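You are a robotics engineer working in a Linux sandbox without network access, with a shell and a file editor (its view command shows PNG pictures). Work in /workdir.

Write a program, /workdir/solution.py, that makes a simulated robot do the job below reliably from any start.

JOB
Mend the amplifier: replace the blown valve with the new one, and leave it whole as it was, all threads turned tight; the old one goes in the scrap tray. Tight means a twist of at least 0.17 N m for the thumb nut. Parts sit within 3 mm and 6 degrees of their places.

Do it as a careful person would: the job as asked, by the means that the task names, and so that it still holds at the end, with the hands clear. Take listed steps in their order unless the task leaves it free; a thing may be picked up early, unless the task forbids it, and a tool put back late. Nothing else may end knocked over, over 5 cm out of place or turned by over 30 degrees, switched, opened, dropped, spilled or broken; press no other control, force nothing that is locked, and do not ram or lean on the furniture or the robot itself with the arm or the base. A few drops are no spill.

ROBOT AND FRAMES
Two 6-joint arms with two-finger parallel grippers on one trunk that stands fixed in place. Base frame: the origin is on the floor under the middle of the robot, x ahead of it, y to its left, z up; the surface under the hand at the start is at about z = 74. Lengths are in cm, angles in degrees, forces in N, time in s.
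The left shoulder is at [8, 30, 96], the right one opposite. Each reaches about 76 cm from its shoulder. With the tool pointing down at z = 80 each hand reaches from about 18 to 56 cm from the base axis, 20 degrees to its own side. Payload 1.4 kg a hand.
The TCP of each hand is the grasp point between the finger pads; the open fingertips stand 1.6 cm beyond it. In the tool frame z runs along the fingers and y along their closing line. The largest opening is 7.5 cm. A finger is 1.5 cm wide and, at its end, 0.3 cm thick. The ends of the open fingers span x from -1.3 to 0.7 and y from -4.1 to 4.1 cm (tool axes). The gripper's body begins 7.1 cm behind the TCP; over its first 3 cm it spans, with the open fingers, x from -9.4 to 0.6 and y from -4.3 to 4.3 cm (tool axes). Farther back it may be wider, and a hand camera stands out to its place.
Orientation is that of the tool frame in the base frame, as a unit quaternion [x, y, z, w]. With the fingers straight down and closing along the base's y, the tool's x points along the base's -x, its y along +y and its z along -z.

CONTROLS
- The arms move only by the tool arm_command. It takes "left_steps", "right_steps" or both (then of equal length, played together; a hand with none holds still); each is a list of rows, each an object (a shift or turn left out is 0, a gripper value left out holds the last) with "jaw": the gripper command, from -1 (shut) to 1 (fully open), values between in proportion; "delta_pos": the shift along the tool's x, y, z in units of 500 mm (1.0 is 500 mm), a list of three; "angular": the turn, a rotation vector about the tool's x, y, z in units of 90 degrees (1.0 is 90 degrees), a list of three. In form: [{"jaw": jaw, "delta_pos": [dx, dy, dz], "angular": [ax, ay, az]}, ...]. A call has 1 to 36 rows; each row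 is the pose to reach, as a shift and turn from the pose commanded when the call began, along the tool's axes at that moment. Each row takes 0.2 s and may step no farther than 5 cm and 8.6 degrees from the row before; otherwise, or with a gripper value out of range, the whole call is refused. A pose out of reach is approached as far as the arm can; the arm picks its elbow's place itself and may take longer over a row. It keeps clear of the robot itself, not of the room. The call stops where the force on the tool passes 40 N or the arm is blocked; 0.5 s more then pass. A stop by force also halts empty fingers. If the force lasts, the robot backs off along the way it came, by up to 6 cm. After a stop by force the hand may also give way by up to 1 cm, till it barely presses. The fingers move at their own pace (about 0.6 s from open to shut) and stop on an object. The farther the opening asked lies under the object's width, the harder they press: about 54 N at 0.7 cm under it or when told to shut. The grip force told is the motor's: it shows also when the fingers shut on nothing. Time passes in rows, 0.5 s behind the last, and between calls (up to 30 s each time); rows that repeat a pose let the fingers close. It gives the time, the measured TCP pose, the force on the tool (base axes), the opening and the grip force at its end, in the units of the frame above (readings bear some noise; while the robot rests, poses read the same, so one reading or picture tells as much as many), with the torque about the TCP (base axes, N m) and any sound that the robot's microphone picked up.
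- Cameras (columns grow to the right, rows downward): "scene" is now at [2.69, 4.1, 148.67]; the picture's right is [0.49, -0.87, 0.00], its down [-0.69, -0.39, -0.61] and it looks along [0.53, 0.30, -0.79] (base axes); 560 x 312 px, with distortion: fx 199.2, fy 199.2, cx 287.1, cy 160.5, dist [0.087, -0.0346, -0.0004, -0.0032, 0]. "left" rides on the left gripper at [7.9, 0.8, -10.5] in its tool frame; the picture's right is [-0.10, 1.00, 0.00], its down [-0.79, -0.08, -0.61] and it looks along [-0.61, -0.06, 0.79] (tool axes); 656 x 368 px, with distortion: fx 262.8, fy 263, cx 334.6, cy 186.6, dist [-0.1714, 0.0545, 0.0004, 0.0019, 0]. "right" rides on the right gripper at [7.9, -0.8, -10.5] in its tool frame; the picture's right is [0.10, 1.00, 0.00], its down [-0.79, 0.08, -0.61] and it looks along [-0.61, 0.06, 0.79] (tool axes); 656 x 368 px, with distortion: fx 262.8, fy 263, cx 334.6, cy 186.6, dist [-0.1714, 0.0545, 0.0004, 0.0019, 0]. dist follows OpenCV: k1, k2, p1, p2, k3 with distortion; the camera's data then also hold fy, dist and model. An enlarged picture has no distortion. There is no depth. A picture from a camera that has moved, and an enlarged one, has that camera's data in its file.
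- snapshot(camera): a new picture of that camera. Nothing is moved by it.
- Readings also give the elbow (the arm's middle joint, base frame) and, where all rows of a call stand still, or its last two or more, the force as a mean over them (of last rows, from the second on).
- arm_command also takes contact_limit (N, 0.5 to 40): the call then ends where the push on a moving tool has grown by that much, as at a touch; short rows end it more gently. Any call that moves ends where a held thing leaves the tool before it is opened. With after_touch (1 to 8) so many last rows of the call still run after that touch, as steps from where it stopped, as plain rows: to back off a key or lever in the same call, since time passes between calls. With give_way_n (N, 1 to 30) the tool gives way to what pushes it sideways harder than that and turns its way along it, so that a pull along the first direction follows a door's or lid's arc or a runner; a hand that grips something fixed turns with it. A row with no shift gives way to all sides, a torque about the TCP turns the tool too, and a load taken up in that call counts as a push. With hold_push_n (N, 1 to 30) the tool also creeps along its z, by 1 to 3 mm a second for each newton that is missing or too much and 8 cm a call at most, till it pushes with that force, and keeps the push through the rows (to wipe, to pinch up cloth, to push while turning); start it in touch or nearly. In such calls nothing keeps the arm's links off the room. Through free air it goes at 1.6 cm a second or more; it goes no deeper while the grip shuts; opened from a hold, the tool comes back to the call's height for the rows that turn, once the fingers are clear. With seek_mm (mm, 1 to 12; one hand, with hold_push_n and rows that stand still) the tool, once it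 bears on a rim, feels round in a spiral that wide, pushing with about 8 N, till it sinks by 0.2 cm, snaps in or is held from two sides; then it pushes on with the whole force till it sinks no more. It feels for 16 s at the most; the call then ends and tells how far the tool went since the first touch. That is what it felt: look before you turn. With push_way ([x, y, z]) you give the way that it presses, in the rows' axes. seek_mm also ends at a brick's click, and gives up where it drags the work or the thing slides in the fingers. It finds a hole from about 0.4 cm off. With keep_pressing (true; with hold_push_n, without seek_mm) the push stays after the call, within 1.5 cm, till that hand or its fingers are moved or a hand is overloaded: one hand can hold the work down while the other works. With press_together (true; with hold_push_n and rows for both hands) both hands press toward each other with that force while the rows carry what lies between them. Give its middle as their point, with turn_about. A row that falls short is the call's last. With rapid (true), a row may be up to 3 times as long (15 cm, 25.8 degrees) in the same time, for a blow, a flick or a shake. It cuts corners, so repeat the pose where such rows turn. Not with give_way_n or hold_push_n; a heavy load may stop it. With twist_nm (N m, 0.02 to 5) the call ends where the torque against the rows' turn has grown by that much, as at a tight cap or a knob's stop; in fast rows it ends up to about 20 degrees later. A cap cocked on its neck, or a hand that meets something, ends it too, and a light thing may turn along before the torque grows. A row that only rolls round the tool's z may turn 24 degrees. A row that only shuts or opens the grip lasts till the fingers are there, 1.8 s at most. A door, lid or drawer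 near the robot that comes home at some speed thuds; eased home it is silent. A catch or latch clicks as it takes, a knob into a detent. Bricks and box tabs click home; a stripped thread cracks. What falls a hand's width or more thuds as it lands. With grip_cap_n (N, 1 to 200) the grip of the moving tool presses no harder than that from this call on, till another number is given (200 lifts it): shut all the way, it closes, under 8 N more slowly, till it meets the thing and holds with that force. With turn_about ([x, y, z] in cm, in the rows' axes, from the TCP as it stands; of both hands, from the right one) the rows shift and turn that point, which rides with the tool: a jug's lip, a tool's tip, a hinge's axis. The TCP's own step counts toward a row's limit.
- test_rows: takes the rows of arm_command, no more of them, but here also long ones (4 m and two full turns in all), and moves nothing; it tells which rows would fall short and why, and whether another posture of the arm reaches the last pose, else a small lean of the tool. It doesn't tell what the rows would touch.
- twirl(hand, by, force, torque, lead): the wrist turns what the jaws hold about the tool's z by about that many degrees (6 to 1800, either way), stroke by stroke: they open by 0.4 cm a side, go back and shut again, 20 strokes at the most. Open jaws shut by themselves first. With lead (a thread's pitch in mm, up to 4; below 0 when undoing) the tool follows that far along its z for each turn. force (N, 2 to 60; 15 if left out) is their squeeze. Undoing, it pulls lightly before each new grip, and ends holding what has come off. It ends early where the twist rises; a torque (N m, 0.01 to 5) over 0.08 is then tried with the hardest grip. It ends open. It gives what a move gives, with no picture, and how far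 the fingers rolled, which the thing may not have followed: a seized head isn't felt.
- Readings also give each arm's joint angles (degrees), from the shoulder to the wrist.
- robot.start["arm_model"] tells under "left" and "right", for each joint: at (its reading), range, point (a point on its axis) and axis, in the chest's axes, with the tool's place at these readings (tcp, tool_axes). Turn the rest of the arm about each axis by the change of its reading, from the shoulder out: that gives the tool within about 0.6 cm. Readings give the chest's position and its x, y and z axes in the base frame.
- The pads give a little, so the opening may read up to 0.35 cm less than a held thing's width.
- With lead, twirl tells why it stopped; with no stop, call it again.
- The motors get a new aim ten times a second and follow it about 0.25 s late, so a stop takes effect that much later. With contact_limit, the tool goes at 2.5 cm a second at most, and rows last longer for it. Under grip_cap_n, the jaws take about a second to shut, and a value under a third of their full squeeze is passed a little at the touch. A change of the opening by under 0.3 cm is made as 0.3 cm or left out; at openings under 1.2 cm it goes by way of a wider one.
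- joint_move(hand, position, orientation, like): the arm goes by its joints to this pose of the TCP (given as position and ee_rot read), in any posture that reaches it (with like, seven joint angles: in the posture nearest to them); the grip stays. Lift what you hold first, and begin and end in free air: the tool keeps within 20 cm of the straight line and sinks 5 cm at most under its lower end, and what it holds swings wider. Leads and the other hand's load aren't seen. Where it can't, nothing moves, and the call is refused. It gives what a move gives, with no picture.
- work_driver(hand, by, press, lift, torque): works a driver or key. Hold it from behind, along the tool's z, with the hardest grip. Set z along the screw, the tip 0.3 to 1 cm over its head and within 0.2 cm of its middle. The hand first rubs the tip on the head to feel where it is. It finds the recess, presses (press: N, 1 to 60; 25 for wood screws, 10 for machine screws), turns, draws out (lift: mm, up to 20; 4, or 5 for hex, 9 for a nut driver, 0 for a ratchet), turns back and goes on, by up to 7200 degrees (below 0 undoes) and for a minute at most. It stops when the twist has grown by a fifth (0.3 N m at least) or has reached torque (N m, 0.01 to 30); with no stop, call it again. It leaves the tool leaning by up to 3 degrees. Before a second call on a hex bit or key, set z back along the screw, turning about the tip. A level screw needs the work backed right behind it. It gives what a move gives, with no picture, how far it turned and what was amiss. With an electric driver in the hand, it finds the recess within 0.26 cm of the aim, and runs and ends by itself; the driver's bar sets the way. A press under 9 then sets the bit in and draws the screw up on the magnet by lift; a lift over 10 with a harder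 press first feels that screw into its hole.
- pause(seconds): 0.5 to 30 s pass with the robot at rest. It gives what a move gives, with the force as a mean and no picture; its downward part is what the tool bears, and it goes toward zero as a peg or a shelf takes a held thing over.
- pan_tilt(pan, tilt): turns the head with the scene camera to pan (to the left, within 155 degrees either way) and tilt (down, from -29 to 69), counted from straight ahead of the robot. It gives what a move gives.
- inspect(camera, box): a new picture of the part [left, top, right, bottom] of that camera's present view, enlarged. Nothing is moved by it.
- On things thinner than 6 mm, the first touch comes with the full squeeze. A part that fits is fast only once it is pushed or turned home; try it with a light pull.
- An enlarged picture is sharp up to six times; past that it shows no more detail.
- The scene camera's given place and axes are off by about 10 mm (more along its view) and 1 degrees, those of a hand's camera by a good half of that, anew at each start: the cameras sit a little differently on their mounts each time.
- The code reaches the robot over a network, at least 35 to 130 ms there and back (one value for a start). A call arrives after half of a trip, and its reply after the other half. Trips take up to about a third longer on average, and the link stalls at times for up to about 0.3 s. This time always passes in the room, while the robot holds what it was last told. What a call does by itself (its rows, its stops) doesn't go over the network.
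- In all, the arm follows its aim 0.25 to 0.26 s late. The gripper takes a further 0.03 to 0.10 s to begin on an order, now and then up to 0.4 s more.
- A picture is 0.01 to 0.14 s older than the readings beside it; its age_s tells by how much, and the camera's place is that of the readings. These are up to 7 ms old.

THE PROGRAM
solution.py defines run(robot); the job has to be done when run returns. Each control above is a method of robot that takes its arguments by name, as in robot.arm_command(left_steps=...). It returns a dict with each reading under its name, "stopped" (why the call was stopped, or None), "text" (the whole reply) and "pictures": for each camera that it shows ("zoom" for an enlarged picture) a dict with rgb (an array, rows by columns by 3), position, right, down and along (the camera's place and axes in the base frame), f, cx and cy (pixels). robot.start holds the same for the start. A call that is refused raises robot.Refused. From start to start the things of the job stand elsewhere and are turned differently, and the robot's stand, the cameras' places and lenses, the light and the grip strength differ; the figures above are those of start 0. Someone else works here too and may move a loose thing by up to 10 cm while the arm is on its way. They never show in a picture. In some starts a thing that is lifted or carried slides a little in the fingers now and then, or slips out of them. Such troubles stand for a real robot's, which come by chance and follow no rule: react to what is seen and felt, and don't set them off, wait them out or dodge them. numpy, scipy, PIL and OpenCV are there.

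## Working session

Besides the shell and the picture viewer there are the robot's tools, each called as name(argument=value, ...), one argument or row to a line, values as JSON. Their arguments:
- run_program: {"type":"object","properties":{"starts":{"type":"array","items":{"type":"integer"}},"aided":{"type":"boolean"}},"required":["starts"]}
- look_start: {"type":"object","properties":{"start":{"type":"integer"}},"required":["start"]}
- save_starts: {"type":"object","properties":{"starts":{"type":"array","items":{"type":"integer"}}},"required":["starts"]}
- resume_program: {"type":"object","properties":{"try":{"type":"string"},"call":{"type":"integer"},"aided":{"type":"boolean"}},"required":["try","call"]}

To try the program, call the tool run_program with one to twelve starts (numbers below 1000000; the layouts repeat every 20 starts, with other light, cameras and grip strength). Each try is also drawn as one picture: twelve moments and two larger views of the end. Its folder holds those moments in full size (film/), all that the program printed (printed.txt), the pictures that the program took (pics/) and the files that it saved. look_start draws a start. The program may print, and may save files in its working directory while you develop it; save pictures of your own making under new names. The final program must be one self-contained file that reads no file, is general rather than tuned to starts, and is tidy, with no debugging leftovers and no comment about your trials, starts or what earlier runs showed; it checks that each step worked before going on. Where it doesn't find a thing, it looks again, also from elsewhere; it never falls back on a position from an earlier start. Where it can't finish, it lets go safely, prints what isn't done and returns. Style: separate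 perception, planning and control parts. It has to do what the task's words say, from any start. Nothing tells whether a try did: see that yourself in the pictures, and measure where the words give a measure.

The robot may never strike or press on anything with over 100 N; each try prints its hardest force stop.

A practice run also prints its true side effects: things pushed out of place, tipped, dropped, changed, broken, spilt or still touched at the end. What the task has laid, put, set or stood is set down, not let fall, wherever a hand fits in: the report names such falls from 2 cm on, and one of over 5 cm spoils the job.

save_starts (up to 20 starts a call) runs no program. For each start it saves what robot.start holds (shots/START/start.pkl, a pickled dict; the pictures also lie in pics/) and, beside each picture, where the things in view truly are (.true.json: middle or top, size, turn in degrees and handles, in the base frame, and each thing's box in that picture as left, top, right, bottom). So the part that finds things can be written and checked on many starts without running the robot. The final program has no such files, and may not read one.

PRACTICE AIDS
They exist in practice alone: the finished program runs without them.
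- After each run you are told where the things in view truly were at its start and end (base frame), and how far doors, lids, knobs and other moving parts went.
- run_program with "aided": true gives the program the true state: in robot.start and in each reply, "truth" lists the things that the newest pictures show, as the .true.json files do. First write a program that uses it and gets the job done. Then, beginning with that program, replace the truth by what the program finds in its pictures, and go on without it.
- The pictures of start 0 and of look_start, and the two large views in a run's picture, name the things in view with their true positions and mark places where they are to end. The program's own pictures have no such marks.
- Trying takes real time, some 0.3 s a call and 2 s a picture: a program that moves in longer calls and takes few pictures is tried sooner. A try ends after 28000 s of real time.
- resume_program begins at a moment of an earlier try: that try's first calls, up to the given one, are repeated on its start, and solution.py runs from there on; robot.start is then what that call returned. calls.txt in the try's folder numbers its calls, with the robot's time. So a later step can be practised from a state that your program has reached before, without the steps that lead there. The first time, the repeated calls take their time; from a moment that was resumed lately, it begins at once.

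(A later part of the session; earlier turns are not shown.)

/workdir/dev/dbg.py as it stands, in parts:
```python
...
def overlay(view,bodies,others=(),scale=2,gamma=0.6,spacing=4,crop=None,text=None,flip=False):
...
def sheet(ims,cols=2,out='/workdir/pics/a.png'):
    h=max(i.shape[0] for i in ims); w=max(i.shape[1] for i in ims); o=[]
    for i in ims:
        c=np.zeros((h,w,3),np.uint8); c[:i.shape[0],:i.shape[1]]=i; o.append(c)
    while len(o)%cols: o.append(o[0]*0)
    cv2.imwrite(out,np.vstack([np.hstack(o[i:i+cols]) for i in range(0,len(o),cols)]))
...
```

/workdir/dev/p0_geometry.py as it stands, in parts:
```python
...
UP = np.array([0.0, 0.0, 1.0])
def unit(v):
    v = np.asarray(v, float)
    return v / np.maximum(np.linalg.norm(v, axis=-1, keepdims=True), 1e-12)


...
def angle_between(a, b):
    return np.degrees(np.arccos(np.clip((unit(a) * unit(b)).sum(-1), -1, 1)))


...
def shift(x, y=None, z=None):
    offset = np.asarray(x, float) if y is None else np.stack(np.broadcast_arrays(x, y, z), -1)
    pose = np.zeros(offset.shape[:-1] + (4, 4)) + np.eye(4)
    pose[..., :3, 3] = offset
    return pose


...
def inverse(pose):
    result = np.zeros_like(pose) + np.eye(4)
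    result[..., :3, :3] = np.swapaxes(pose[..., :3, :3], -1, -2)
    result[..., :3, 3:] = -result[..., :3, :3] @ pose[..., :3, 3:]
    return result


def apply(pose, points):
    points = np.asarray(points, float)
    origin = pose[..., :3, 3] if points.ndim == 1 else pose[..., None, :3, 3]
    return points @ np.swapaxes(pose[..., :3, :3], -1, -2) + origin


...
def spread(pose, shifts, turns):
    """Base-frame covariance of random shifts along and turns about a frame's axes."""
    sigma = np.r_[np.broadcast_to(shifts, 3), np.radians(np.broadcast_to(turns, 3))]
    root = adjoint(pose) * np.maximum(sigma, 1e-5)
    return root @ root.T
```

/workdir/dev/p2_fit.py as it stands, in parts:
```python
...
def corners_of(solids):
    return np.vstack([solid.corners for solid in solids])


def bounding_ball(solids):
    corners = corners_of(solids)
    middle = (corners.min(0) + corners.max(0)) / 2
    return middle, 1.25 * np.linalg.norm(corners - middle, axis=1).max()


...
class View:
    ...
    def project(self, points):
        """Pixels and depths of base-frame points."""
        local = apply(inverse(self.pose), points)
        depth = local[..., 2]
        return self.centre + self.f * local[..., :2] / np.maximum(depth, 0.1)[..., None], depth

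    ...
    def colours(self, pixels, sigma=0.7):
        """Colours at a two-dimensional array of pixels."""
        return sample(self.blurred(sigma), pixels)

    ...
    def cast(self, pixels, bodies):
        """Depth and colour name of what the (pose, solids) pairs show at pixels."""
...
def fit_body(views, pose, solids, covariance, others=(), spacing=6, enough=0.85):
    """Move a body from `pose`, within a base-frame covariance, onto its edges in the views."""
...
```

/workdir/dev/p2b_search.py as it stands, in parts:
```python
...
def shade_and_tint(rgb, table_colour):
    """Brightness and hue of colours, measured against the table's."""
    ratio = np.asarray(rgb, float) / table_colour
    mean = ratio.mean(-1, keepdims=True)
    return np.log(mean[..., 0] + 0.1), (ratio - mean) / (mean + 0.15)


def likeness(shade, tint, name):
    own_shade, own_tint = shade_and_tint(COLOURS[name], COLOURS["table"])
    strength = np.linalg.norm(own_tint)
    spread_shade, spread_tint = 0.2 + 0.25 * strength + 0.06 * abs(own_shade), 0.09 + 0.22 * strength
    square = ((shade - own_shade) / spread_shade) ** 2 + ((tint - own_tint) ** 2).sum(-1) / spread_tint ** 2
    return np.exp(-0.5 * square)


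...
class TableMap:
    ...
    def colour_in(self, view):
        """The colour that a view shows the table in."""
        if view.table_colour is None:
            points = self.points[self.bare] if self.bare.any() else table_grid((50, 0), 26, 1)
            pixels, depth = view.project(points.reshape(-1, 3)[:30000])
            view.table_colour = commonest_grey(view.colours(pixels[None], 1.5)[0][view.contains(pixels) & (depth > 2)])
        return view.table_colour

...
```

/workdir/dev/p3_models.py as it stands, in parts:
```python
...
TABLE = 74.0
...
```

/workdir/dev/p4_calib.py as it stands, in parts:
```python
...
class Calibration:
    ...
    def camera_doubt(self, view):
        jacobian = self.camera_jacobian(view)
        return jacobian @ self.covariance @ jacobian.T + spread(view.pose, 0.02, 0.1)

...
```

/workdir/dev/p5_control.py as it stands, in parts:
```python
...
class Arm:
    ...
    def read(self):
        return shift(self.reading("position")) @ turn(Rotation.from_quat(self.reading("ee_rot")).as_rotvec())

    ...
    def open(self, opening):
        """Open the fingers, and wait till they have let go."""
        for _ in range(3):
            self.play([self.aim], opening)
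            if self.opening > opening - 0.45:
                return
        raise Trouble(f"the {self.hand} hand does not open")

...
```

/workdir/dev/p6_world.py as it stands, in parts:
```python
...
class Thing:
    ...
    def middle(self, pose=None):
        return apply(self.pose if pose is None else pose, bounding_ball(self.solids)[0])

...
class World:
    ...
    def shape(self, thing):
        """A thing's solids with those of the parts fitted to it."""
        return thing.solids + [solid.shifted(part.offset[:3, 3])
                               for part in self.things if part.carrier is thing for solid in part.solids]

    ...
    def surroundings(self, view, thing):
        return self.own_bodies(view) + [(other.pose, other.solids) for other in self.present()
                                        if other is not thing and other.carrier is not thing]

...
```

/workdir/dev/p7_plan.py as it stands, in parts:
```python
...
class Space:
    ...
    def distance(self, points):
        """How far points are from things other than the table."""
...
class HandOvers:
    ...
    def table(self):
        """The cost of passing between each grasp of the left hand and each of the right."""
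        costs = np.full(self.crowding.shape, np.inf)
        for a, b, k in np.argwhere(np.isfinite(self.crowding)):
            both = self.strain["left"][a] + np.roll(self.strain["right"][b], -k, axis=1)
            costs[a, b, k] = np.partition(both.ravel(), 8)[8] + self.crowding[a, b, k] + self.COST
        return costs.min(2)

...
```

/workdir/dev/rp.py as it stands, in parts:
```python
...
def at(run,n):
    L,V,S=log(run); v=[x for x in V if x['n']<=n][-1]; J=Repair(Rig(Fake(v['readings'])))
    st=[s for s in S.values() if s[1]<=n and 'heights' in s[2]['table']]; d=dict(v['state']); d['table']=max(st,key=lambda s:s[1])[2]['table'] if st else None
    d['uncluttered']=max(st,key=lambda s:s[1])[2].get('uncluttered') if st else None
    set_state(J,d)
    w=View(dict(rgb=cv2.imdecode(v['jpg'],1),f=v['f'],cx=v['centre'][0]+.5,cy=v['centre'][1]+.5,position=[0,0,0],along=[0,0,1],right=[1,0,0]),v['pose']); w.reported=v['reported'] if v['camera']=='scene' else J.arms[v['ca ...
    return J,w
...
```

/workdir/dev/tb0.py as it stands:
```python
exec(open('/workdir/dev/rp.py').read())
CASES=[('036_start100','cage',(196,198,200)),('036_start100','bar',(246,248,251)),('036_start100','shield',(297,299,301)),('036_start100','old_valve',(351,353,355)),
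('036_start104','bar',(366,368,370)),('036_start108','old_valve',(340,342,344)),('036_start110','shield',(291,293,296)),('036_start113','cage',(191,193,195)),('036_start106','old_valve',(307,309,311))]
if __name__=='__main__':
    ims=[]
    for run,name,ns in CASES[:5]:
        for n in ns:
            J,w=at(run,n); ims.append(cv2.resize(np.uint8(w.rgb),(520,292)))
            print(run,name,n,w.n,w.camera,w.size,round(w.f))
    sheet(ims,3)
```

View /workdir/pics/a.png

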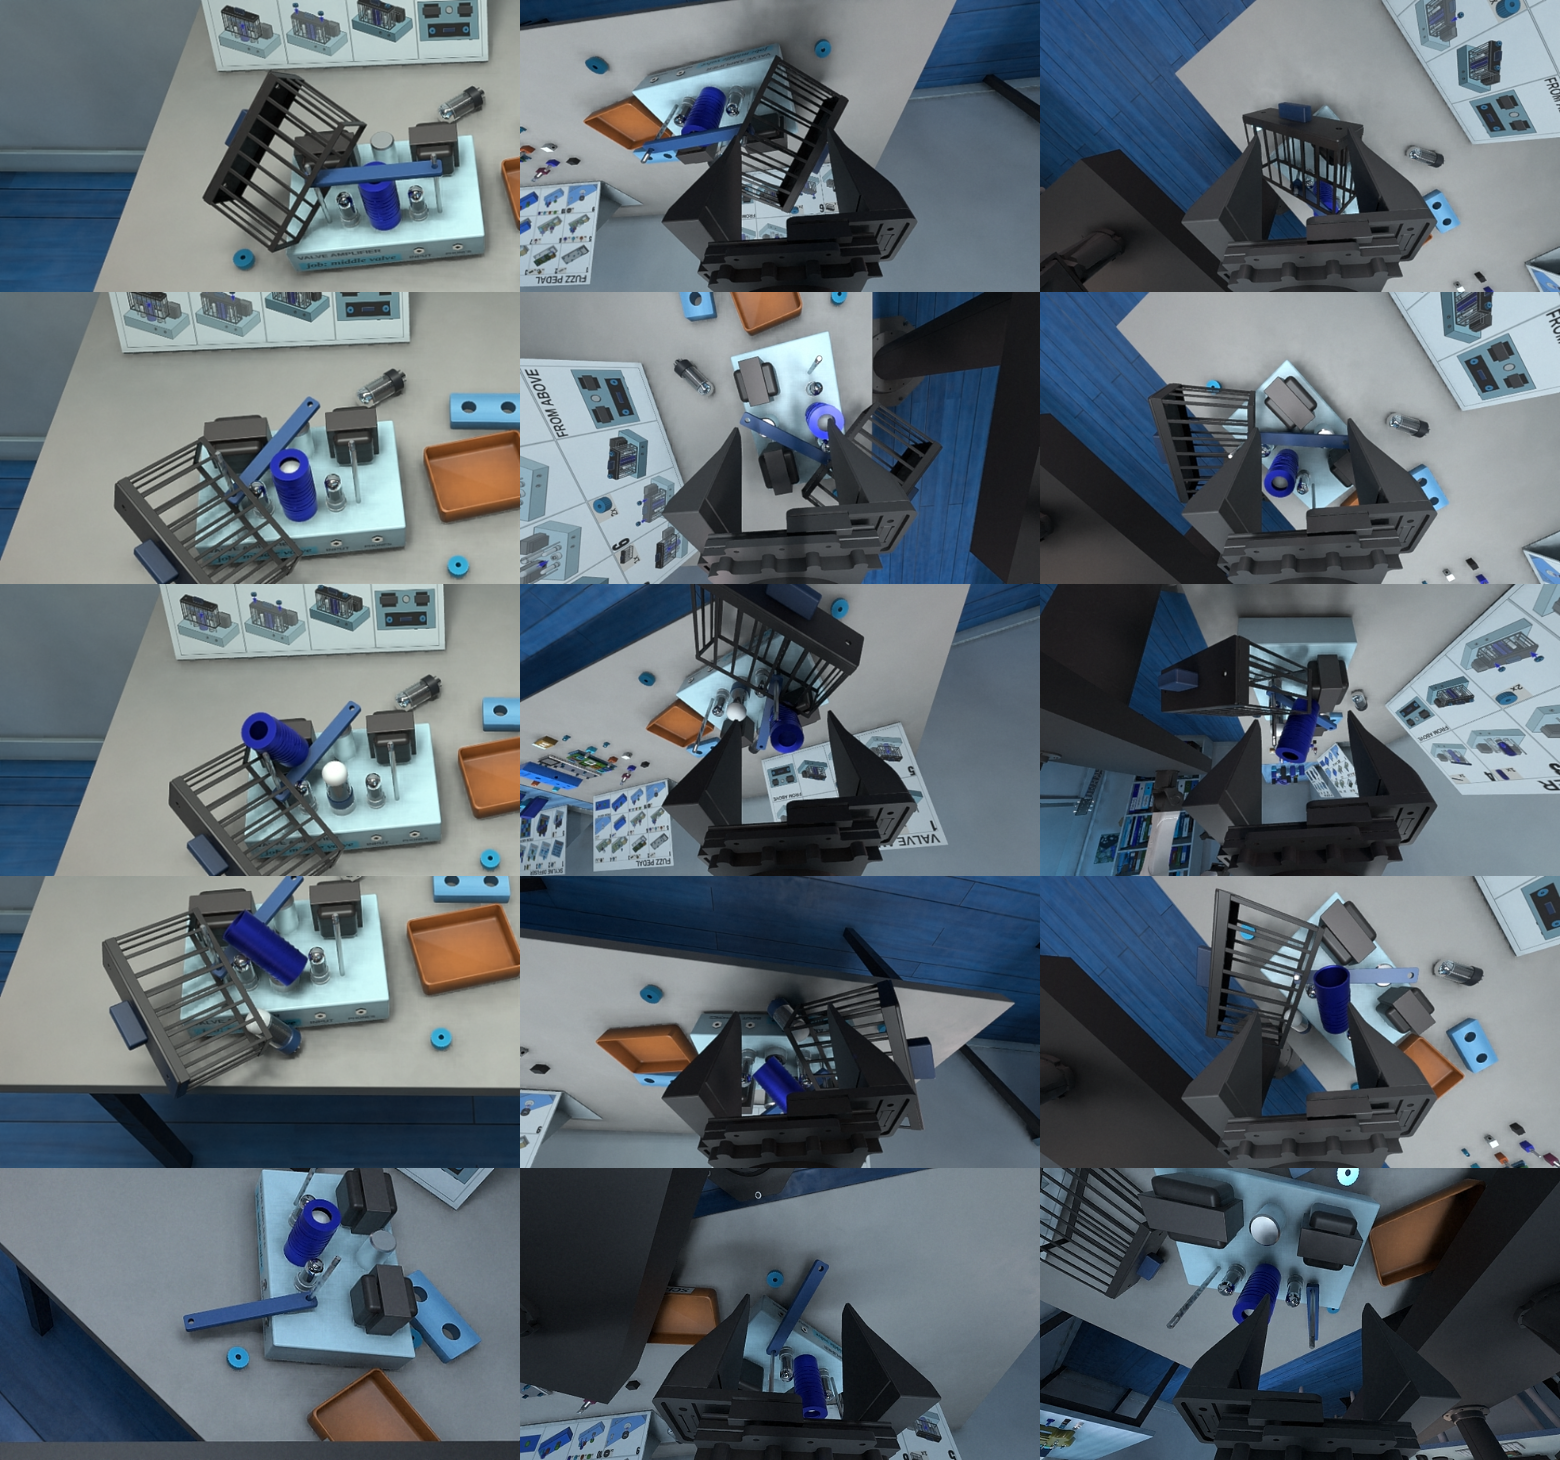

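```bash
cd /workdir/dev; cat > tb1.py <<'E'
exec(open('/workdir/dev/tb0.py').read().split("if __name__")[0])
NAMES={'cage':'guard cage','bar':'keeper bar','shield':'valve shield','old_valve':'blown valve'}
J,w=at('036_start100',196)
print([ (t['name'],t.keys()) for t in w.truth][:3])
for run,name,ns in CASES:
    J,w=at(run,ns[0]); W=J.world
    print(run,name,[ (t.name,t.known,None if t.carrier is None else type(t.carrier).__name__) for t in W.things if not t.known or t.carrier is None], getattr(W,name).middle())
    for n in ns:
        J,w=at(run,n)
        print('   ',[(t['name'],t.get('centre'),t.get('yaw'),t.get('tilt')) for t in w.truth if name.split('_')[-1] in t['name'] and 'amp' not in t['name'] and 'stand' not in t['name']])
E
OMP_NUM_THREADS=1 python3 tb1.py; grep -n "def clearing" -A16 p7_plan.py; grep -n "def rescue" -A48 p7_plan.py
```

```text
[('valve amplifier', dict_keys(['name', 'centre', 'size', 'yaw', 'tilt', 'foot_top_z'])), ('keeper bar', dict_keys(['name', 'centre', 'size', 'yaw', 'tilt', 'foot_top_z'])), ('guard cage', dict_keys(['name', 'centre', 'size', 'yaw', 'tilt', 'foot_top_z']))]
036_start100 cage [('thumb nut', True, None), ('thumb nut', True, None), ('guard cage', False, None), ('keeper bar', False, 'Thing'), ('valve shield', False, 'Thing'), ('blown valve', False, 'Thing'), ('new valve', True, None), ('scrap tray', True, None), ('valve stand', True, None)] [ 43.15  21.01 100.07]
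    [('guard cage', [46.4, 24.7, 88.1], -43.0, 79)]
    [('guard cage', [46.4, 24.7, 88.1], -43.0, 79)]
    [('guard cage', [46.4, 24.7, 88.1], -43.0, 79)]
036_start100 bar [('thumb nut', True, None), ('thumb nut', True, None), ('guard cage', False, None), ('keeper bar', False, None), ('valve shield', False, 'Thing'), ('blown valve', False, 'Thing'), ('new valve', True, None), ('scrap tray', True, None), ('valve stand', True, None)] [43.9  20.13 93.37]
    [('keeper bar', [48.4, 16.1, 84.3], -36.0, 10)]
    [('keeper bar', [48.4, 16.1, 84.3], -36.0, 10)]
    [('keeper bar', [48.4, 16.1, 84.3], -36.0, 10)]
036_start100 shield [('thumb nut', True, None), ('thumb nut', True, None), ('guard cage', False, None), ('keeper bar', False, None), ('valve shield', False, None), ('blown valve', False, 'Thing'), ('new valve', True, None), ('scrap tray', True, None), ('valve stand', True, None)] [47.92 19.79 95.01]
    [('valve shield', [46.4, 19.8, 88.8], -79.0, 23)]
    [('valve shield', [46.4, 19.8, 88.8], -79.0, 23)]
    [('valve shield', [46.4, 19.8, 88.8], -79.0, 23)]
036_start100 old_valve [('thumb nut', True, None), ('thumb nut', True, None), ('guard cage', False, None), ('keeper bar', False, None), ('valve shield', False, None), ('blown valve', False, None), ('new valve', True, None), ('scrap tray', True, None), ('valve stand', True, None)] [36.86 11.79 95.44]
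    [('new valve', [65.1, 4.6, 75.5], -152.0, 92), ('valve shield', [44.6, 14.7, 84.8], -4.0, 127), ('blown valve', [37.9, 14.1, 77.6], -79.0, 34)]
    [('new valve', [65.1, 4.6, 75.5], -152.0, 92), ('valve shield', [44.6, 14.7, 84.8], -4.0, 127), ('blown valve', [37.9, 14.1, 77.6], -79.0, 34)]
    [('new valve', [65.1, 4.6, 75.5], -152.0, 92), ('valve shield', [44.6, 14.7, 84.8], -4.0, 127), ('blown valve', [37.9, 14.1, 77.6], -79.0, 34)]
036_start104 bar [('thumb nut', True, None), ('thumb nut', True, None), ('guard cage', False, None), ('keeper bar', False, None), ('valve shield', False, 'Thing'), ('blown valve', False, 'Thing'), ('new valve', True, None), ('scrap tray', True, None), ('valve stand', False, None)] [ 41.73 -44.51 108.5 ]
    [('keeper bar', [31.7, -19.0, 79.4], -83.0, 12)]
    [('keeper bar', [31.7, -19.0, 79.4], -83.0, 12)]
    [('keeper bar', [31.7, -19.0, 79.4], -83.0, 12)]
036_start108 old_valve [('thumb nut', True, None), ('thumb nut', True, None), ('guard cage', True, None), ('keeper bar', False, None), ('valve shield', True, None), ('blown valve', False, None), ('new valve', True, None), ('scrap tray', True, None), ('valve stand', True, None)] [46.64 28.79 96.67]
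    [('new valve', [62.8, 9.4, 75.6], -177.0, 92), ('valve shield', [47.2, 50.8, 76.0], -121.0, 90), ('blown valve', [48.0, 27.1, 81.8], -167.0, 109)]
    [('new valve', [62.8, 9.4, 75.6], -177.0, 92), ('valve shield', [47.2, 50.8, 76.0], -121.0, 90), ('blown valve', [48.0, 27.1, 81.8], -167.0, 109)]
    [('new valve', [62.8, 9.4, 75.6], -177.0, 92), ('valve shield', [47.2, 50.8, 76.0], -121.0, 90), ('blown valve', [48.0, 27.1, 81.8], -167.0, 109)]
036_start110 shield [('thumb nut', True, None), ('thumb nut', True, None), ('guard cage', True, None), ('keeper bar', False, None), ('valve shield', False, None), ('blown valve', False, 'Thing'), ('new valve', True, None), ('scrap tray', True, None), ('valve stand', True, None)] [ 34.02 -40.87  82.19]
    [('valve shield', [36.0, -38.2, 78.8], 164.0, 30)]
    [('valve shield', [36.0, -38.2, 78.8], 164.0, 30)]
    [('valve shield', [36.0, -38.2, 78.8], 164.0, 30)]
036_start113 cage [('thumb nut', True, None), ('thumb nut', True, None), ('guard cage', False, None), ('keeper bar', False, 'Thing'), ('valve shield', False, 'Thing'), ('blown valve', False, 'Thing'), ('new valve', True, None), ('scrap tray', True, None), ('valve stand', True, None)] [44.12 24.74 95.22]
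    [('guard cage', [37.4, 23.5, 90.1], -71.0, 59)]
    [('guard cage', [37.4, 23.5, 90.1], -71.0, 59)]
    [('guard cage', [37.4, 23.5, 90.1], -71.0, 59)]
036_start106 old_valve [('thumb nut', True, None), ('thumb nut', True, None), ('guard cage', False, None), ('keeper bar', True, None), ('valve shield', False, None), ('blown valve', False, None), ('new valve', True, None), ('scrap tray', True, None), ('valve stand', True, None)] [ 42.29   7.27 100.7 ]
    [('new valve', [50.1, -14.4, 75.5], 80.0, 92), ('valve shield', [17.7, 46.0, 2.0], -176.0, 90), ('blown valve', [48.4, 1.4, 75.6], 70.0, 92)]
    [('new valve', [50.1, -14.4, 75.5], 80.0, 92), ('valve shield', [17.7, 46.0, 2.0], -176.0, 90), ('blown valve', [48.4, 1.4, 75.6], 70.0, 92)]
    [('new valve', [50.1, -14.4, 75.5], 80.0, 92), ('valve shield', [17.7, 46.0, 2.0], -176.0, 90), ('blown valve', [48.4, 1.4, 75.6], 70.0, 92)]
122:def clearing(world, thing):
123-    """The rise that takes a thing clear of the amplifier."""
124-    if world.fitted(thing):
125-        return thing.handling.lift
126-    rises = np.arange(HOVER, 15, 0.5)
127-    centres = apply(inverse(world.chassis.pose) @ raised(thing.pose, rises), thing.balls[:, :3])
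128-    room = np.min([solid.distance(centres) for solid in world.shape(world.chassis)], axis=0) - thing.balls[:, 3]
129-    return rises[np.argmax(room.min(1) > 0.3)]
130-
131-
132-def hand_balls(opening):
133-    return np.vstack([finger_balls(opening), LINK_BALLS[6]])
134-
135-
136-def keep_off(radii):
137-    """How far the centres of balls keep from things. Fingertips may come nearer than the rest."""
138-    return radii - 0.35 * (radii < 0.45)
364:    def rescues(self):
365-        found = [one for hand in HANDS for skew in (0, -12, 12, -24, 24) for one in self.pinches(hand, skew)]
366-        return sorted(found, key=lambda one: one.cost)
367-
368-    def room_on_table(self, hand, points):
369-        table = self.world.table
370-        return np.minimum(table.lookup(table.free(), points, 0), self.spaces[hand].distance(points))
371-
372-    def place(self, hand, grasp):
373-        """Poses on bare table, with room around them and within easy reach of a hand."""
374-        table, thing = self.world.table, self.thing
375-        points = table.points[::3, ::3].reshape(-1, 3)
376-        room, away = self.room_on_table(hand, points + 2 * UP), (points - arm_base(hand))[:, :2]
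377-        costs = (0.3 * np.maximum(6 + min(bounding_ball(thing.solids)[1], 6) - room, 0) ** 2 + brink(table, points)
378-                 + ((np.linalg.norm(away, axis=1) - 43) / 7) ** 2 + 0.15 * np.linalg.norm(points - thing.middle(), axis=1))
379-        best = np.argsort(np.where(room > 1.5, costs, np.inf))[:min(60, (room > 1.5).sum()):3]
380-        (poses,), (ending_costs,) = self.endings(grasp[None])
381-        spot, heading, tilt = combinations(best, np.arange(0, 360, 15), np.flatnonzero(np.isfinite(ending_costs)))
382-        spot, tilt = spot.astype(int), tilt.astype(int)
383-        poses = shift(points[spot] - TABLE * UP) @ turn_z(heading) @ poses[tilt]
384-        room = self.room_on_table(hand, apply(poses, thing.balls[:, :3])).min(1, initial=99) - thing.balls[0, 3]
385-        # What is still to be stood up is best left with its top toward the arm.
386-        facing = (poses[:, :2, 2] * unit(away[spot])).sum(1) * (len(thing.slopes) > 1)
387-        costs = costs[spot] + ending_costs[tilt] + 6 * facing + crowding(room)
388-        return Place(poses[np.isfinite(costs)], costs=costs[np.isfinite(costs)])
389-
390-
391-# =============================================================================
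392-# Planning: the moves of the job
393-# =============================================================================
394-
395-class Planner:
396-    def __init__(self, world):
397-        self.world, self.calibration = world, world.calibration
398-        self.spots = {}
399-        for nut in world.nuts:
400-            nut.handling = NUT_HANDLING
401-        world.cage.handling, world.bar.handling, world.shield.handling = CAGE_HANDLINGS[0], BAR_HANDLING, SHIELD_HANDLING
402-        world.old_valve.handling = world.new_valve.handling = VALVE_HANDLING
403-
404-    @cached_property
405-    def hand_overs(self):
406-        return HandOvers(self.calibration, VALVE_HANDLING)
407-
408-    @cached_property
409-    def passing(self):
410-        """Cheapest costs and predecessors between all holds of a valve, the left hand's first."""
411-        table = self.hand_overs.table()
412-        none = np.full(table.shape, np.inf)
--
552:    def rescue(self, thing):
553-        """A way to take a thing, unless it is in a hand, and the pose to leave it in; or None."""
554-        rescuer, arm = Rescuer(self.world, thing), thing.carrier
555-        for rescue in [Rescue(0, arm.hand, inverse(thing.offset), arm.pose, 0)] if arm else rescuer.rescues()[:12]:
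556-            place = rescuer.place(rescue.hand, rescue.grasp)
557-            if len(place.poses):
558-                (cost,), (index,) = self.options(rescuer.spaces[rescue.hand], thing, rescue.grasp[None], place)
559-                if np.isfinite(cost):
560-                    return rescue, place.poses[index]
561-        return None
562-
563-    def rake(self, valve):
564-        """How to lay a hand on a valve that lies far off, so as to roll it nearer; or None."""
565-        hand = min(HANDS, key=lambda one: np.linalg.norm(valve.middle() - arm_base(one)))
566-        away, across = valve.middle() - arm_base(hand), unit(np.cross(valve.pose[:3, 2], UP))
567-        space, out = Space(self.world, hand, [valve]), across * np.sign(across @ away)
568-        ahead = apply(shift(-3 * out) @ valve.pose, valve.balls[:, :3])
569-        if away @ out < 50 or space.distance(ahead).min() < 1.8 or brink(space.table, ahead).max() > 4:
570-            return None
571-        station, beyond, heading, tilt, roll = combinations(
572-            (2.1, 3.6), np.arange(0.7, 2.7, 0.15), np.arange(-30, 31, 6), np.arange(55, 81, 5), (-90, 90))
573-        heights = 1.7 - beyond * np.tan(np.radians(82 - tilt)) / 2
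574-        tips = apply(valve.pose, np.outer(station, UP)) + np.outer(beyond, out) + np.outer(heights, UP)
575-        tools = tool_pose(tips, bearing(out) + heading, tilt) @ turn_z(roll) @ shift(-FINGERTIP)
576-        room = np.min([space.room(shift(np.outer(-back * beyond, out)) @ tools, 0) for back in (0, 1, 2)], axis=0)
577-        costs = np.abs(heading) / 20 + np.abs(tilt - 70) / 20 - 4 * beyond + crowding(room - 0.2)
578-        costs[space.margin(tools, HOVER) < 1] = np.inf
579-        return Rake(hand, tools[costs.argmin()], out) if np.isfinite(costs.min()) else None
580-
581-    def hand_over(self, thing, giver, taker):
582-        """The valve's pose for the giver, and the same turned for the taker's grasp."""
583-        grasp, opening = VALVE_HANDLING.grasps[taker.grasp], VALVE_HANDLING.opening
584-        giver_space, taker_space = (Space(self.world, hold.hand, [thing]) for hold in (giver, taker))
585-        for pose, spin in self.hand_overs.choices(giver, taker, thing.offset):
586-            giving, taking = (tool @ shift(0, 0, np.array([0, -HandOvers.BACK]))
587-                              for tool in (pose @ inverse(thing.offset), pose @ spin @ grasp))
588-            if min(giver_space.room(giving, opening).min(), taker_space.room(taking, opening).min()) < 3:
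589-                continue
590-            (a, radii), (b, _) = (arm_balls(hold.hand, solve_arm(hold.hand, tools[0])[0], opening - 0.5)
591-                                  for hold, tools in ((giver, giving), (taker, taking)))
592-            if (cdist(a, b) - radii - radii[:, None] - 1.5 * (np.maximum(radii, radii[:, None]) > 3.5)).min() > 0.2:
593-                return pose, spin
594-        return None
595-
596-    def strokes(self, nut, hold=None):
597-        """The hold and the widest sweep of turns (low, high) in which a nut can be worked, or None."""
598-        seat, spins, best, lowest = self.world.chassis.pose @ nut.seat, np.arange(0, 720, 5), None, np.inf
599-        for option in [hold] if hold else all_holds(nut):
600-            space, grasp = Space(self.world, option.hand, [nut]), nut.handling.grasps[option.grasp]
```

```bash
cd /workdir/dev; cat p5_control.py | sed -n 1,191p
```

```text
# =============================================================================
# Control: the robot's calls, and moves to true poses
# =============================================================================

class Trouble(Exception):
    """A step did not work."""


class Rig:
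    """The robot, its latest readings and its cameras."""

    def __init__(self, robot):
        self.robot, self.readings = robot, dict(robot.start)
        self.lenses, self.sounds = dict(robot.start["pictures"]), ""
        self.calibration = Calibration()
        self.arms = {hand: Arm(self, hand) for hand in HANDS}

    def call(self, name, **arguments):
        before = {hand: arm.joints for hand, arm in self.arms.items()}
        try:
            reply = getattr(self.robot, name)(**arguments)
        except self.robot.Refused as refusal:
            raise Trouble(f"the robot refused {name}: {refusal}") from refusal
        self.readings.update(reply)
        self.sounds += str(reply.get("heard") or "")
        for hand, arm in self.arms.items():
            if np.abs(arm.joints - before[hand]).max() > 0.15:
                self.calibration.arm_moved(hand, arm.joints - before[hand])
        return reply

    def place_view(self, view):
        view.pose = self.calibration.true_camera(view.camera, view.reported, view.joints)
        return view

    def camera(self, camera):
        if camera == "scene":
            return self.calibration.true_camera(camera, camera_pose(self.lenses[camera]), None)
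        return self.arms[camera].pose @ self.calibration.mount[camera]

    def picture(self, camera, points=None, margin=8):
        """A view of the whole field, or enlarged to some base-frame points."""
        if camera in HANDS:
            self.call("pause", seconds=0.5)
        lens = self.lenses[camera]
        size = np.array(lens["rgb"].shape[1::-1], float)
        low, high = np.zeros(2), size
        if points is not None:
            local = apply(inverse(self.camera(camera)), points)
            flat = np.clip(local[:, :2] / np.maximum(local[:, 2:], 1), -1.5, 1.5)
            k1, k2 = lens.get("dist", (0, 0))[:2]
            square = (flat ** 2).sum(1, keepdims=True)
            pixels = lens["f"] * flat * (1 + k1 * square + k2 * square ** 2) + [lens["cx"], lens["cy"]]
            low, high = np.clip(pixels.min(0) - margin, 0, size), np.clip(pixels.max(0) + margin, 0, size)
            half = size * np.clip(((high - low) / size).max(), 1 / 6, 1) / 2
            middle = np.clip((low + high) / 2, half, size - half)
            low, high = middle - half, middle + half
        picture = self.call("inspect", camera=camera, box=[int(v) for v in np.rint(np.r_[low, high])])["pictures"]["zoom"]
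        view = View(picture)
        view.camera, view.joints = camera, None
        if camera in HANDS:
            view.reported, view.joints = self.arms[camera].read, self.arms[camera].joints
        return self.place_view(view)

    def overview(self, pan):
        """Turn the head and take a picture of its whole field."""
        self.call("pan_tilt", pan=pan, tilt=57.0)
        self.lenses["scene"] = self.call("snapshot", camera="scene")["pictures"]["scene"]
        return self.picture("scene")


class Arm:
    """One arm. Poses given to it are true ones; `aim` is what its motors were last told."""

    OPEN = 7.5
    STIFFNESS = np.array([80, 80, 80, 10, 10, 10])  # N m per radian

    def __init__(self, rig, hand):
        self.rig, self.hand = rig, hand
        self.aim = self.read
        self.droop = np.zeros(6)

    def reading(self, name):
        return np.array(self.rig.readings[f"{self.hand}_{name}"], float)

    @property
    def read(self):
        return shift(self.reading("position")) @ turn(Rotation.from_quat(self.reading("ee_rot")).as_rotvec())

    @property
    def joints(self):
        q, side = self.reading("joint angles"), SIDE[self.hand]
        return np.array([-side * q[0], q[1], q[3], q[4], side * (q[5] - 90), -side * q[6]])

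    @property
    def true_joints(self):
        return self.joints + self.rig.calibration.joint_errors(self.hand)

    @property
    def pose(self):
        return self.rig.calibration.true_tool(self.hand, self.read, self.joints)

    @property
    def opening(self):
        return float(self.reading("width"))

    def aim_for(self, pose):
        return self.aim_at(self.rig.calibration.joints_for(self.hand, pose) + self.droop)

    def aim_at(self, joints):
        return arm_frames(self.hand, np.clip(joints, JOINT_RANGE[:, 0] + 0.5, JOINT_RANGE[:, 1] - 0.5))[-1]

    def play(self, aims, opening=None, expected="torque grew", **options):
        """Send motor poses as rows. Returns False if the expected kind of stop ended them."""
        for first in range(0, len(aims), 36):
            rows = []
            for aim in aims[first:first + 36]:
                twist = to_twist(inverse(self.aim) @ aim)
                rows.append({"delta_pos": (twist[:3] / 50).tolist(), "angular": (twist[3:] * 2 / np.pi).tolist()})
                if opening is not None:
                    rows[-1]["jaw"] = float(np.clip(2 * opening / self.OPEN - 1, -1, 1))
            reply = self.rig.call("arm_command", **{self.hand + "_steps": rows}, **options)
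            self.aim = self.read if reply["stopped"] or "out of reach" in reply["text"] else aim
            if expected in str(reply["stopped"]):
                return False
            if reply["stopped"]:
                raise Trouble(f"the {self.hand} arm was stopped ({reply['stopped']})")
        return True

    def follow(self, poses, step=3.5, opening=None, rest=0, **options):
        """Go through true poses on straight lines, at most `step` cm a row."""
        aims, last = [], self.aim
        for pose in poses:
            goal = self.aim_for(pose)
            twist = to_twist(inverse(last) @ goal)
            distance, angle = gap(last, goal)
            count = max(1, int(np.ceil(max(distance / step, angle / 8.2))))
            aims += [last @ from_twist(twist * (i + 1) / count) for i in range(count)]
            last = goal
        self.play(aims + aims[-1:] * rest, opening, **options)

    def move(self, pose, **options):
        self.follow([pose], **options)

    def trim(self, pose, gain):
        """Learn from how far the joints have stayed short of a pose that they were told."""
        calibration = self.rig.calibration
        goal, told = calibration.joints_for(self.hand, pose), solve_arm(self.hand, self.aim)[0]
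        self.droop = np.clip(told - goal + gain * (goal - calibration.joints_for(self.hand, self.pose)), -3, 3)

    def settle(self, pose, point=(0, 0, 0), distance=0.07, angle=0.5, tries=5):
        """Nudge the joints against their friction till a point of the tool is where `pose` has it."""
        for _ in range(tries):
            near = np.linalg.norm(apply(self.pose, point) - apply(pose, point)) < distance
            if near and gap(self.pose, pose)[1] < angle or self.reading("contact_force")[2] > 10:
                return
            self.trim(pose, 0.9)
            self.play([self.aim_for(pose)])

    def relax(self):
        """Stop pressing on whatever the hand touches."""
        self.droop = np.zeros(6)
        self.move(self.pose, step=0.5)

    def give(self, pose, point, force):
        """The degrees by which the joints give when the tool presses down with a force at a base-frame point."""
        joints = self.rig.calibration.joints_for(self.hand, pose)
        torques = joint_twists(self.hand, joints).T @ np.r_[-force * UP, np.cross(point, -force * UP)] / 100
        return np.degrees(torques / self.STIFFNESS)

    def push(self, pose, point, force):
        """Press down with a force at a base-frame point, without letting the tool leave `pose`."""
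        pressed = self.rig.calibration.joints_for(self.hand, pose) + self.give(pose, point, force)
        rows = max(4, int(gap(self.aim, self.aim_at(pressed))[1] / 5) + 1)
        told = np.linspace(solve_arm(self.hand, self.aim)[0], pressed, rows + 1)[1:]
        self.play([self.aim_at(joints) for joints in (*told, pressed, pressed)], expected="blocked")

    def close(self, force):
        self.play([self.aim], 0, grip_cap_n=force)

    def open(self, opening):
        """Open the fingers, and wait till they have let go."""
        for _ in range(3):
            self.play([self.aim], opening)
            if self.opening > opening - 0.45:
                return
        raise Trouble(f"the {self.hand} hand does not open")

    def grips(self, width, slack=0.5):
        return abs(self.opening - width) < slack and self.reading("gripper_force") > 4
```

```bash
cd /workdir/dev; cat > tumble.py <<'E'
def skin(solids, count):
    """Points on the outside of a body, their normals scaled by the share that they stand for, and their colours."""
    random, found = np.random.default_rng(0), []
    hulls = [(ConvexHull(solid.corners), solid) for solid in solids if np.ptp(solid.corners, axis=0).min() > 0.1]
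    total = sum(hull.area for hull, _ in hulls)
    for hull, solid in hulls:
        triangles = hull.points[hull.simplices]
        areas = np.linalg.norm(np.cross(*(triangles[:, 1:] - triangles[:, :1]).transpose(1, 0, 2)), axis=1)
        number = int(np.ceil(count * hull.area / total))
        chosen = np.searchsorted(np.cumsum(areas) / areas.sum(), (np.arange(number) + 0.5) / number)
        points = np.einsum("nk,nkc->nc", random.dirichlet((2, 2, 2), number), triangles[chosen])
        normals = hull.equations[chosen, :3]
        outside = np.min([other.distance(points + 0.15 * normals) for other in solids], axis=0) > 0
        found.append((points[outside], normals[outside] * hull.area / total / number, [solid.colour] * outside.sum()))
    return [np.concatenate(column) for column in zip(*found)]


class Clues:
    """How much better the colours of a body explain each spot of a view than what is known to be there."""

    STEP = 2

    def __init__(self, view, table, solids, others):
        self.view, (self.points, self.normals, names) = view, skin(solids, 160)
        pixels = np.dstack(np.meshgrid(*(np.arange(0, size, self.STEP) for size in view.size)))
        depth, known = (values.reshape(pixels.shape[:2]) for values in view.cast(pixels.reshape(-1, 2), others))
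        shade, tint = shade_and_tint(view.colours(pixels, 1.2), table.colour_in(view))
        alike = {name: likeness(shade, tint, name) for name in {*names, *known.ravel()}}
        usual = sum(ndimage.maximum_filter(known == name, 3) * alike[name] for name in alike).clip(0.3, 1)
        kinds, self.kind = np.unique(names, return_inverse=True)
        self.gains = np.pad([alike[name] - usual for name in kinds], ((0, 0), (1, 1), (1, 1)))
        self.depth = np.pad(depth, 1)

    def score(self, poses):
        points = apply(poses, self.points)
        pixels, depth = self.view.project(points)
        column, row = np.clip(np.rint(pixels / self.STEP).astype(int) + 1, 0, np.array(self.depth.shape[::-1]) - 1).T
        facing = unit(apply(inverse(poses), self.view.pose[:3, 3])) @ self.normals.T
        seen = (depth < self.depth[row.T, column.T] + 0.5) & (depth > 2) & (points[..., 2] > TABLE - 0.5)
        return (np.maximum(facing, 0) * seen * self.gains[self.kind, row.T, column.T]).sum(1)


def search_freely(clues, solids, centre, radius, count):
    """The likeliest poses, at any attitude, for a body within `radius` of `centre`."""
    random, (middle, extent), number = np.random.default_rng(0), bounding_ball(solids), 4000
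    places = np.r_[centre[:2], TABLE] + random.uniform((-radius, -radius, 1), (radius, radius, 18), (number, 3))
    turns, scores = Rotation.random(number, random_state=0), np.full(number, -np.inf)
    def poses_of(places, turns):
        poses = shift(places)
        poses[:, :3, :3] = turns.as_matrix()
        return poses @ shift(-middle)
    poses = poses_of(places, turns)
    for size in np.geomspace(3, 0.2, 60):
        scale = size * random.uniform(0.2, 1.4, (len(poses), 1))
        steps = shift(scale * random.standard_normal((len(poses), 3)) * 0.6 + middle)
        steps[:, :3, :3] = Rotation.from_rotvec(scale * random.standard_normal((len(poses), 3)) / extent).as_matrix()
        trials = poses @ steps @ shift(-middle)
        trial_scores = sum(clue.score(trials) for clue in clues)
        better = trial_scores > scores
        poses[better], scores[better] = trials[better], trial_scores[better]
        order = np.argsort(-scores)
        keep = order[:max(300, int(0.88 * len(order)))]
        poses, scores = poses[keep], scores[keep]
    found = []
    for score, pose in zip(scores, poses):
        corners = apply(pose, corners_of(solids))
        if all(cdist(corners, other).min(1).max() > 1.2 for _, _, other in found):
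            found.append((score, pose, corners))
        if len(found) == count:
            break
    return [(score, pose) for score, pose, _ in found]
E
cat > tb2.py <<'E'
exec(open('/workdir/dev/tb0.py').read().split("if __name__")[0]); exec(open('/workdir/dev/tumble.py').read())
NAMES={'cage':'guard cage','bar':'keeper bar','shield':'valve shield','old_valve':'blown valve'}
ims=[]
sel=[int(a) for a in sys.argv[1:]] or range(len(CASES))
for run,name,ns in [CASES[i] for i in sel]:
    t0=time.time(); clues=[]; views=[]; others=[]
    for n in ns:
        J,w=at(run,n); W=J.world; thing=getattr(W,name)
        if name=='old_valve' and run.endswith('106') or True: thing.known=False
        o=W.surroundings(w,thing); others.append(o); views.append((J,w))
        clues.append(Clues(w,W.table,thing.solids,o))
    t1=time.time()
    found=search_freely(clues,thing.solids,thing.middle(),22,5); t2=time.time()
    tr=[t for t in w.truth if t['name']==NAMES[name]][0]
    print(run,name,'true',tr['centre'],tr['tilt'],'t %.1f %.1f'%(t1-t0,t2-t1))
    best=None
    for s,p in found:
        line='   %.3f %s tilt %3.0f '%(s,thing.middle(p),angle_between(p[:3,2],UP))
        for (J,w),o in zip(views,others):
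            f=fit_body([w],p,thing.solids,J.calibration.camera_doubt(w)+spread(shift(thing.middle(p)),0.5,6),o,spacing=5)
            line+='| %.2f %4.0f %s %3.0f '%(f.support,f.amount,thing.middle(f.pose),angle_between(f.pose[:3,2],UP))
        print(line)
    for (J,w),o in zip(views,others): ims.append(cv2.resize(overlay(w,[(found[0][1],thing.solids)],o,scale=1),(520,292)))
sheet(ims,3)
E
OMP_NUM_THREADS=1 python3 tb2.py
```

```text
036_start100 cage true [46.4, 24.7, 88.1] 79 t 1.4 1.4
   0.066 [48.36 30.56 70.32] tilt  32 | 0.31   25 [49.01 29.77 70.32]  42 | 0.21   23 [48.12 30.08 70.09]  35 | 0.15   23 [47.9  30.39 70.37]  33 
   0.055 [43.83 21.58 73.16] tilt  72 | 0.40   23 [44.58 21.55 73.48]  66 | 0.42   28 [44.7  21.38 73.43]  70 | 0.39   27 [43.61 21.24 73.1 ]  67 
   0.053 [44.53 26.87 73.52] tilt  80 | 0.43   70 [45.33 26.19 73.56]  97 | 0.36   47 [45.14 26.61 73.83]  71 | 0.32   50 [43.92 26.82 73.69]  74 
   0.051 [41.91 24.75 79.87] tilt  54 | 0.52  108 [42.07 24.64 79.58]  52 | 0.43   92 [42.93 23.76 80.51]  52 | 0.41   63 [42.08 24.31 80.03]  51 
   0.048 [45.72 26.21 72.76] tilt  58 | 0.27   23 [46.02 24.59 72.48]  50 | 0.28   31 [46.73 26.07 73.21]  56 | 0.43   39 [45.41 25.65 72.71]  63 
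036_start100 bar true [48.4, 16.1, 84.3] 10 t 1.3 1.4
   0.328 [47.78 16.64 84.91] tilt  33 | 0.74   63 [47.36 16.44 84.94]  20 | 0.78   56 [47.45 16.7  84.95]  31 | 0.68   43 [47.79 16.54 84.73]  29 
   0.327 [48.14 16.42 84.58] tilt 155 | 0.88   50 [47.99 16.32 84.51] 157 | 0.91   55 [47.54 16.75 84.66] 158 | 0.66   38 [48.19 16.38 84.76] 163 
   0.295 [48.33 16.11 84.3 ] tilt 131 | 0.62   44 [48.26 16.93 84.48] 122 | 0.65   43 [48.35 16.14 84.89] 145 | 0.53   25 [48.31 16.07 84.38] 130 
   0.292 [47.79 16.45 84.13] tilt  59 | 0.72   57 [47.9  16.53 84.25]  61 | 0.75   50 [47.61 16.74 84.4 ]  53 | 0.80   40 [48.57 17.08 83.43]  75 
   0.290 [47.08 17.15 83.72] tilt  51 | 0.76   57 [47.7  16.92 83.85]  53 | 0.77   58 [47.83 16.79 83.78]  49 | 0.48   35 [47.56 17.16 83.87]  47 
036_start100 shield true [46.4, 19.8, 88.8] 23 t 1.3 1.3
   0.228 [45.65 19.56 88.95] tilt 150 | 0.95   52 [45.73 20.12 88.99] 156 | 0.94   52 [46.03 20.29 88.79] 155 | 0.94   55 [45.74 19.98 88.61] 157 
   0.223 [45.99 20.07 88.2 ] tilt 159 | 0.89   49 [46.15 20.31 88.42] 156 | 0.86   48 [46.14 20.26 88.6 ] 157 | 0.96   56 [45.74 20.05 88.61] 157 
   0.216 [45.8  19.65 88.46] tilt  20 | 0.92   62 [45.95 20.24 88.69]  24 | 0.88   62 [46.   20.32 88.65]  22 | 0.95   68 [45.76 19.93 88.58]  23 
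   0.213 [45.6  19.81 88.83] tilt 152 | 0.93   52 [45.72 20.13 89.01] 156 | 0.92   52 [45.99 20.32 88.85] 154 | 0.96   56 [45.74 20.04 88.61] 157 
   0.209 [46.43 19.8  87.9 ] tilt  23 | 0.93   62 [46.42 20.44 88.05]  24 | 0.89   59 [46.29 20.21 88.51]  24 | 0.88   63 [45.71 20.   88.65]  27 
036_start100 old_valve true [37.9, 14.1, 77.6] 34 t 1.2 0.9
   0.169 [36.45 26.38 76.71] tilt 104 | 0.34   16 [36.67 26.94 77.01] 102 | 0.67   24 [36.17 26.94 76.87] 100 | 0.38   14 [36.02 26.11 76.81] 103 
   0.163 [36.75 26.17 76.77] tilt 106 | 0.36   17 [36.66 26.41 76.81] 106 | 0.66   17 [36.71 26.5  77.05] 106 | 0.37   14 [36.8  26.57 76.91] 105 
   0.160 [33.82 23.76 78.95] tilt  78 | 0.38   20 [33.18 24.09 78.88]  78 | 0.45   21 [33.85 23.8  79.04]  77 | 0.47   17 [34.27 23.85 78.83]  80 
   0.159 [37.65 27.65 75.17] tilt  99 | 0.35   15 [37.17 28.21 75.17]  98 | 0.61   22 [37.05 28.13 75.  ]  99 | 0.44   15 [38.29 28.01 75.14]  95 
   0.158 [37.59 27.43 74.83] tilt  83 | 0.31   13 [38.23 26.98 74.93]  85 | 0.34   13 [37.43 27.5  74.79]  82 | 0.34   10 [37.53 27.16 74.84]  83 
036_start104 bar true [31.7, -19.0, 79.4] 12 t 1.2 1.3
   0.237 [ 31.76 -19.16  79.88] tilt 161 | 0.83   59 [ 32.1  -19.18  80.17] 164 | 0.86   53 [ 31.81 -19.29  80.01] 162 | 0.97   31 [ 31.77 -19.16  79.7 ] 162 
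   0.177 [ 32.58 -21.28  78.78] tilt  12 | 0.56   42 [ 32.88 -20.69  78.89]  12 | 0.65   47 [ 32.49 -20.85  79.02]  12 | 0.67   28 [ 31.95 -20.63  79.15]  11 
   0.073 [ 32.24 -24.1   73.89] tilt   3 | 0.26    8 [ 32.19 -24.31  73.91]   3 | 0.29    8 [ 32.36 -24.25  73.94]   2 | 0.00    0 [ 32.24 -24.1   73.89]   3 
   0.066 [ 57.63 -22.98  72.86] tilt  56 | 0.00    0 [ 57.63 -22.98  72.86]  56 | 0.00    0 [ 57.63 -22.98  72.86]  56 | 0.46   16 [ 57.47 -23.82  72.4 ]  58 
   0.052 [ 57.99 -23.66  76.  ] tilt 127 | 0.00    0 [ 57.99 -23.66  76.  ] 127 | 0.00    0 [ 57.99 -23.66  76.  ] 127 | 0.53   26 [ 58.09 -23.6   76.5 ] 132 
036_start108 old_valve true [48.0, 27.1, 81.8] 109 t 1.6 1.0
   0.095 [47.97 27.59 82.28] tilt 116 | 0.95   44 [48.   27.47 82.2 ] 111 | 0.88   34 [48.2  27.75 82.19] 116 | 0.98   42 [47.71 27.55 82.26] 112 
   0.091 [49.17 28.02 80.5 ] tilt  67 | 0.48   15 [48.8  28.13 80.34]  67 | 0.56   16 [48.79 28.8  80.7 ]  65 | 0.80   17 [48.63 28.01 80.05]  66 
   0.084 [49.24 28.22 79.77] tilt  72 | 0.58   17 [49.56 28.19 79.96]  71 | 0.41    9 [49.39 28.11 79.75]  72 | 0.62   15 [49.28 27.91 79.82]  71 
   0.084 [49.42 28.   78.93] tilt  79 | 0.60   14 [49.53 28.19 79.06]  80 | 0.77   11 [48.92 28.07 78.91]  79 | 0.90   15 [49.7  28.01 79.16]  78 
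   0.076 [51.73 25.61 80.18] tilt  68 | 0.73    7 [51.93 25.46 80.26]  66 | 0.88    9 [52.27 25.46 80.17]  67 | 0.95   12 [51.96 25.27 80.49]  69 
036_start110 shield true [36.0, -38.2, 78.8] 30 t 1.2 1.4
   0.329 [ 35.51 -38.51  78.35] tilt 153 | 0.99   51 [ 35.91 -38.63  78.49] 150 | 0.99   55 [ 35.55 -38.02  78.41] 150 | 1.00   47 [ 35.4  -38.5   78.55] 150 
   0.326 [ 35.82 -38.41  78.38] tilt 148 | 0.99   51 [ 35.94 -38.67  78.42] 150 | 0.99   55 [ 35.55 -38.02  78.41] 150 | 0.99   47 [ 35.4  -38.49  78.59] 150 
   0.296 [ 35.39 -38.66  76.61] tilt 156 | 0.92   48 [ 36.05 -39.29  77.17] 154 | 0.88   49 [ 35.29 -38.08  76.86] 162 | 0.76   33 [ 35.61 -38.44  76.93] 157 
   0.296 [ 35.61 -38.39  78.74] tilt  26 | 0.99   63 [ 35.82 -38.51  78.71]  29 | 0.99   69 [ 35.55 -38.01  78.41]  30 | 1.00   58 [ 35.43 -38.47  78.66]  30 
   0.295 [ 35.23 -38.58  77.68] tilt  24 | 0.99   63 [ 36.05 -38.79  78.2 ]  30 | 0.99   67 [ 35.58 -37.95  78.29]  31 | 0.99   56 [ 35.36 -38.6   78.11]  30 
036_start113 cage true [37.4, 23.5, 90.1] 59 t 1.3 1.4
   0.093 [35.37 23.72 77.75] tilt 144 | 0.34  103 [35.09 23.48 77.59] 148 | 0.33   92 [34.96 23.06 77.81] 146 | 0.23   54 [36.44 24.55 78.15] 151 
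   0.075 [41.53 22.51 74.18] tilt  38 | 0.58   53 [43.1  23.01 75.12]  36 | 0.32   18 [42.37 22.57 74.68]  33 | 0.42   31 [41.33 22.85 74.14]  38 
   0.071 [41.08 24.73 73.59] tilt  42 | 0.55   46 [42.87 24.77 74.58]  31 | 0.33   20 [41.73 24.64 73.82]  38 | 0.67   29 [42.37 23.73 73.78]  41 
   0.060 [41.15 22.05 73.35] tilt  49 | 0.21   30 [41.27 21.79 73.36]  48 | 0.19   27 [41.42 22.11 73.45]  52 | 0.67   47 [42.1  21.85 73.44]  43 
   0.058 [39.65 25.4  77.84] tilt 146 | 0.19   37 [40.5  25.36 78.19] 154 | 0.21   34 [40.23 26.51 77.72] 146 | 0.31   50 [40.58 26.   78.08] 148 
036_start106 old_valve true [48.4, 1.4, 75.6] 92 t 1.1 0.9
   0.105 [38.16 11.59 76.99] tilt  87 | 0.38    6 [38.52 11.85 77.17]  87 | 0.36    7 [37.91 11.68 76.99]  85 | 0.24    4 [38.51 11.64 77.06]  87 
   0.103 [37.18 12.29 77.21] tilt  87 | 0.44   14 [38.13 12.03 77.5 ]  87 | 0.31    9 [38.26 11.83 77.43]  85 | 0.26    7 [38.43 12.4  77.43]  87 
   0.102 [37.64 12.46 77.03] tilt  85 | 0.55   14 [38.51 11.92 77.23]  84 | 0.55   12 [38.5  12.23 77.33]  83 | 0.57   13 [38.92 12.39 77.39]  86 
   0.102 [38.45 10.47 76.68] tilt 108 | 0.29    7 [38.49 10.74 76.74] 108 | 0.71    5 [39.15 10.31 76.94] 107 | 0.32    6 [38.33 10.55 76.62] 108 
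   0.102 [47.16  4.03 74.69] tilt  17 | 0.29    7 [47.19  4.18 74.71]  16 | 0.23    6 [47.12  4.44 74.73]  16 | 0.00    0 [47.16  4.03 74.69]  17 
```

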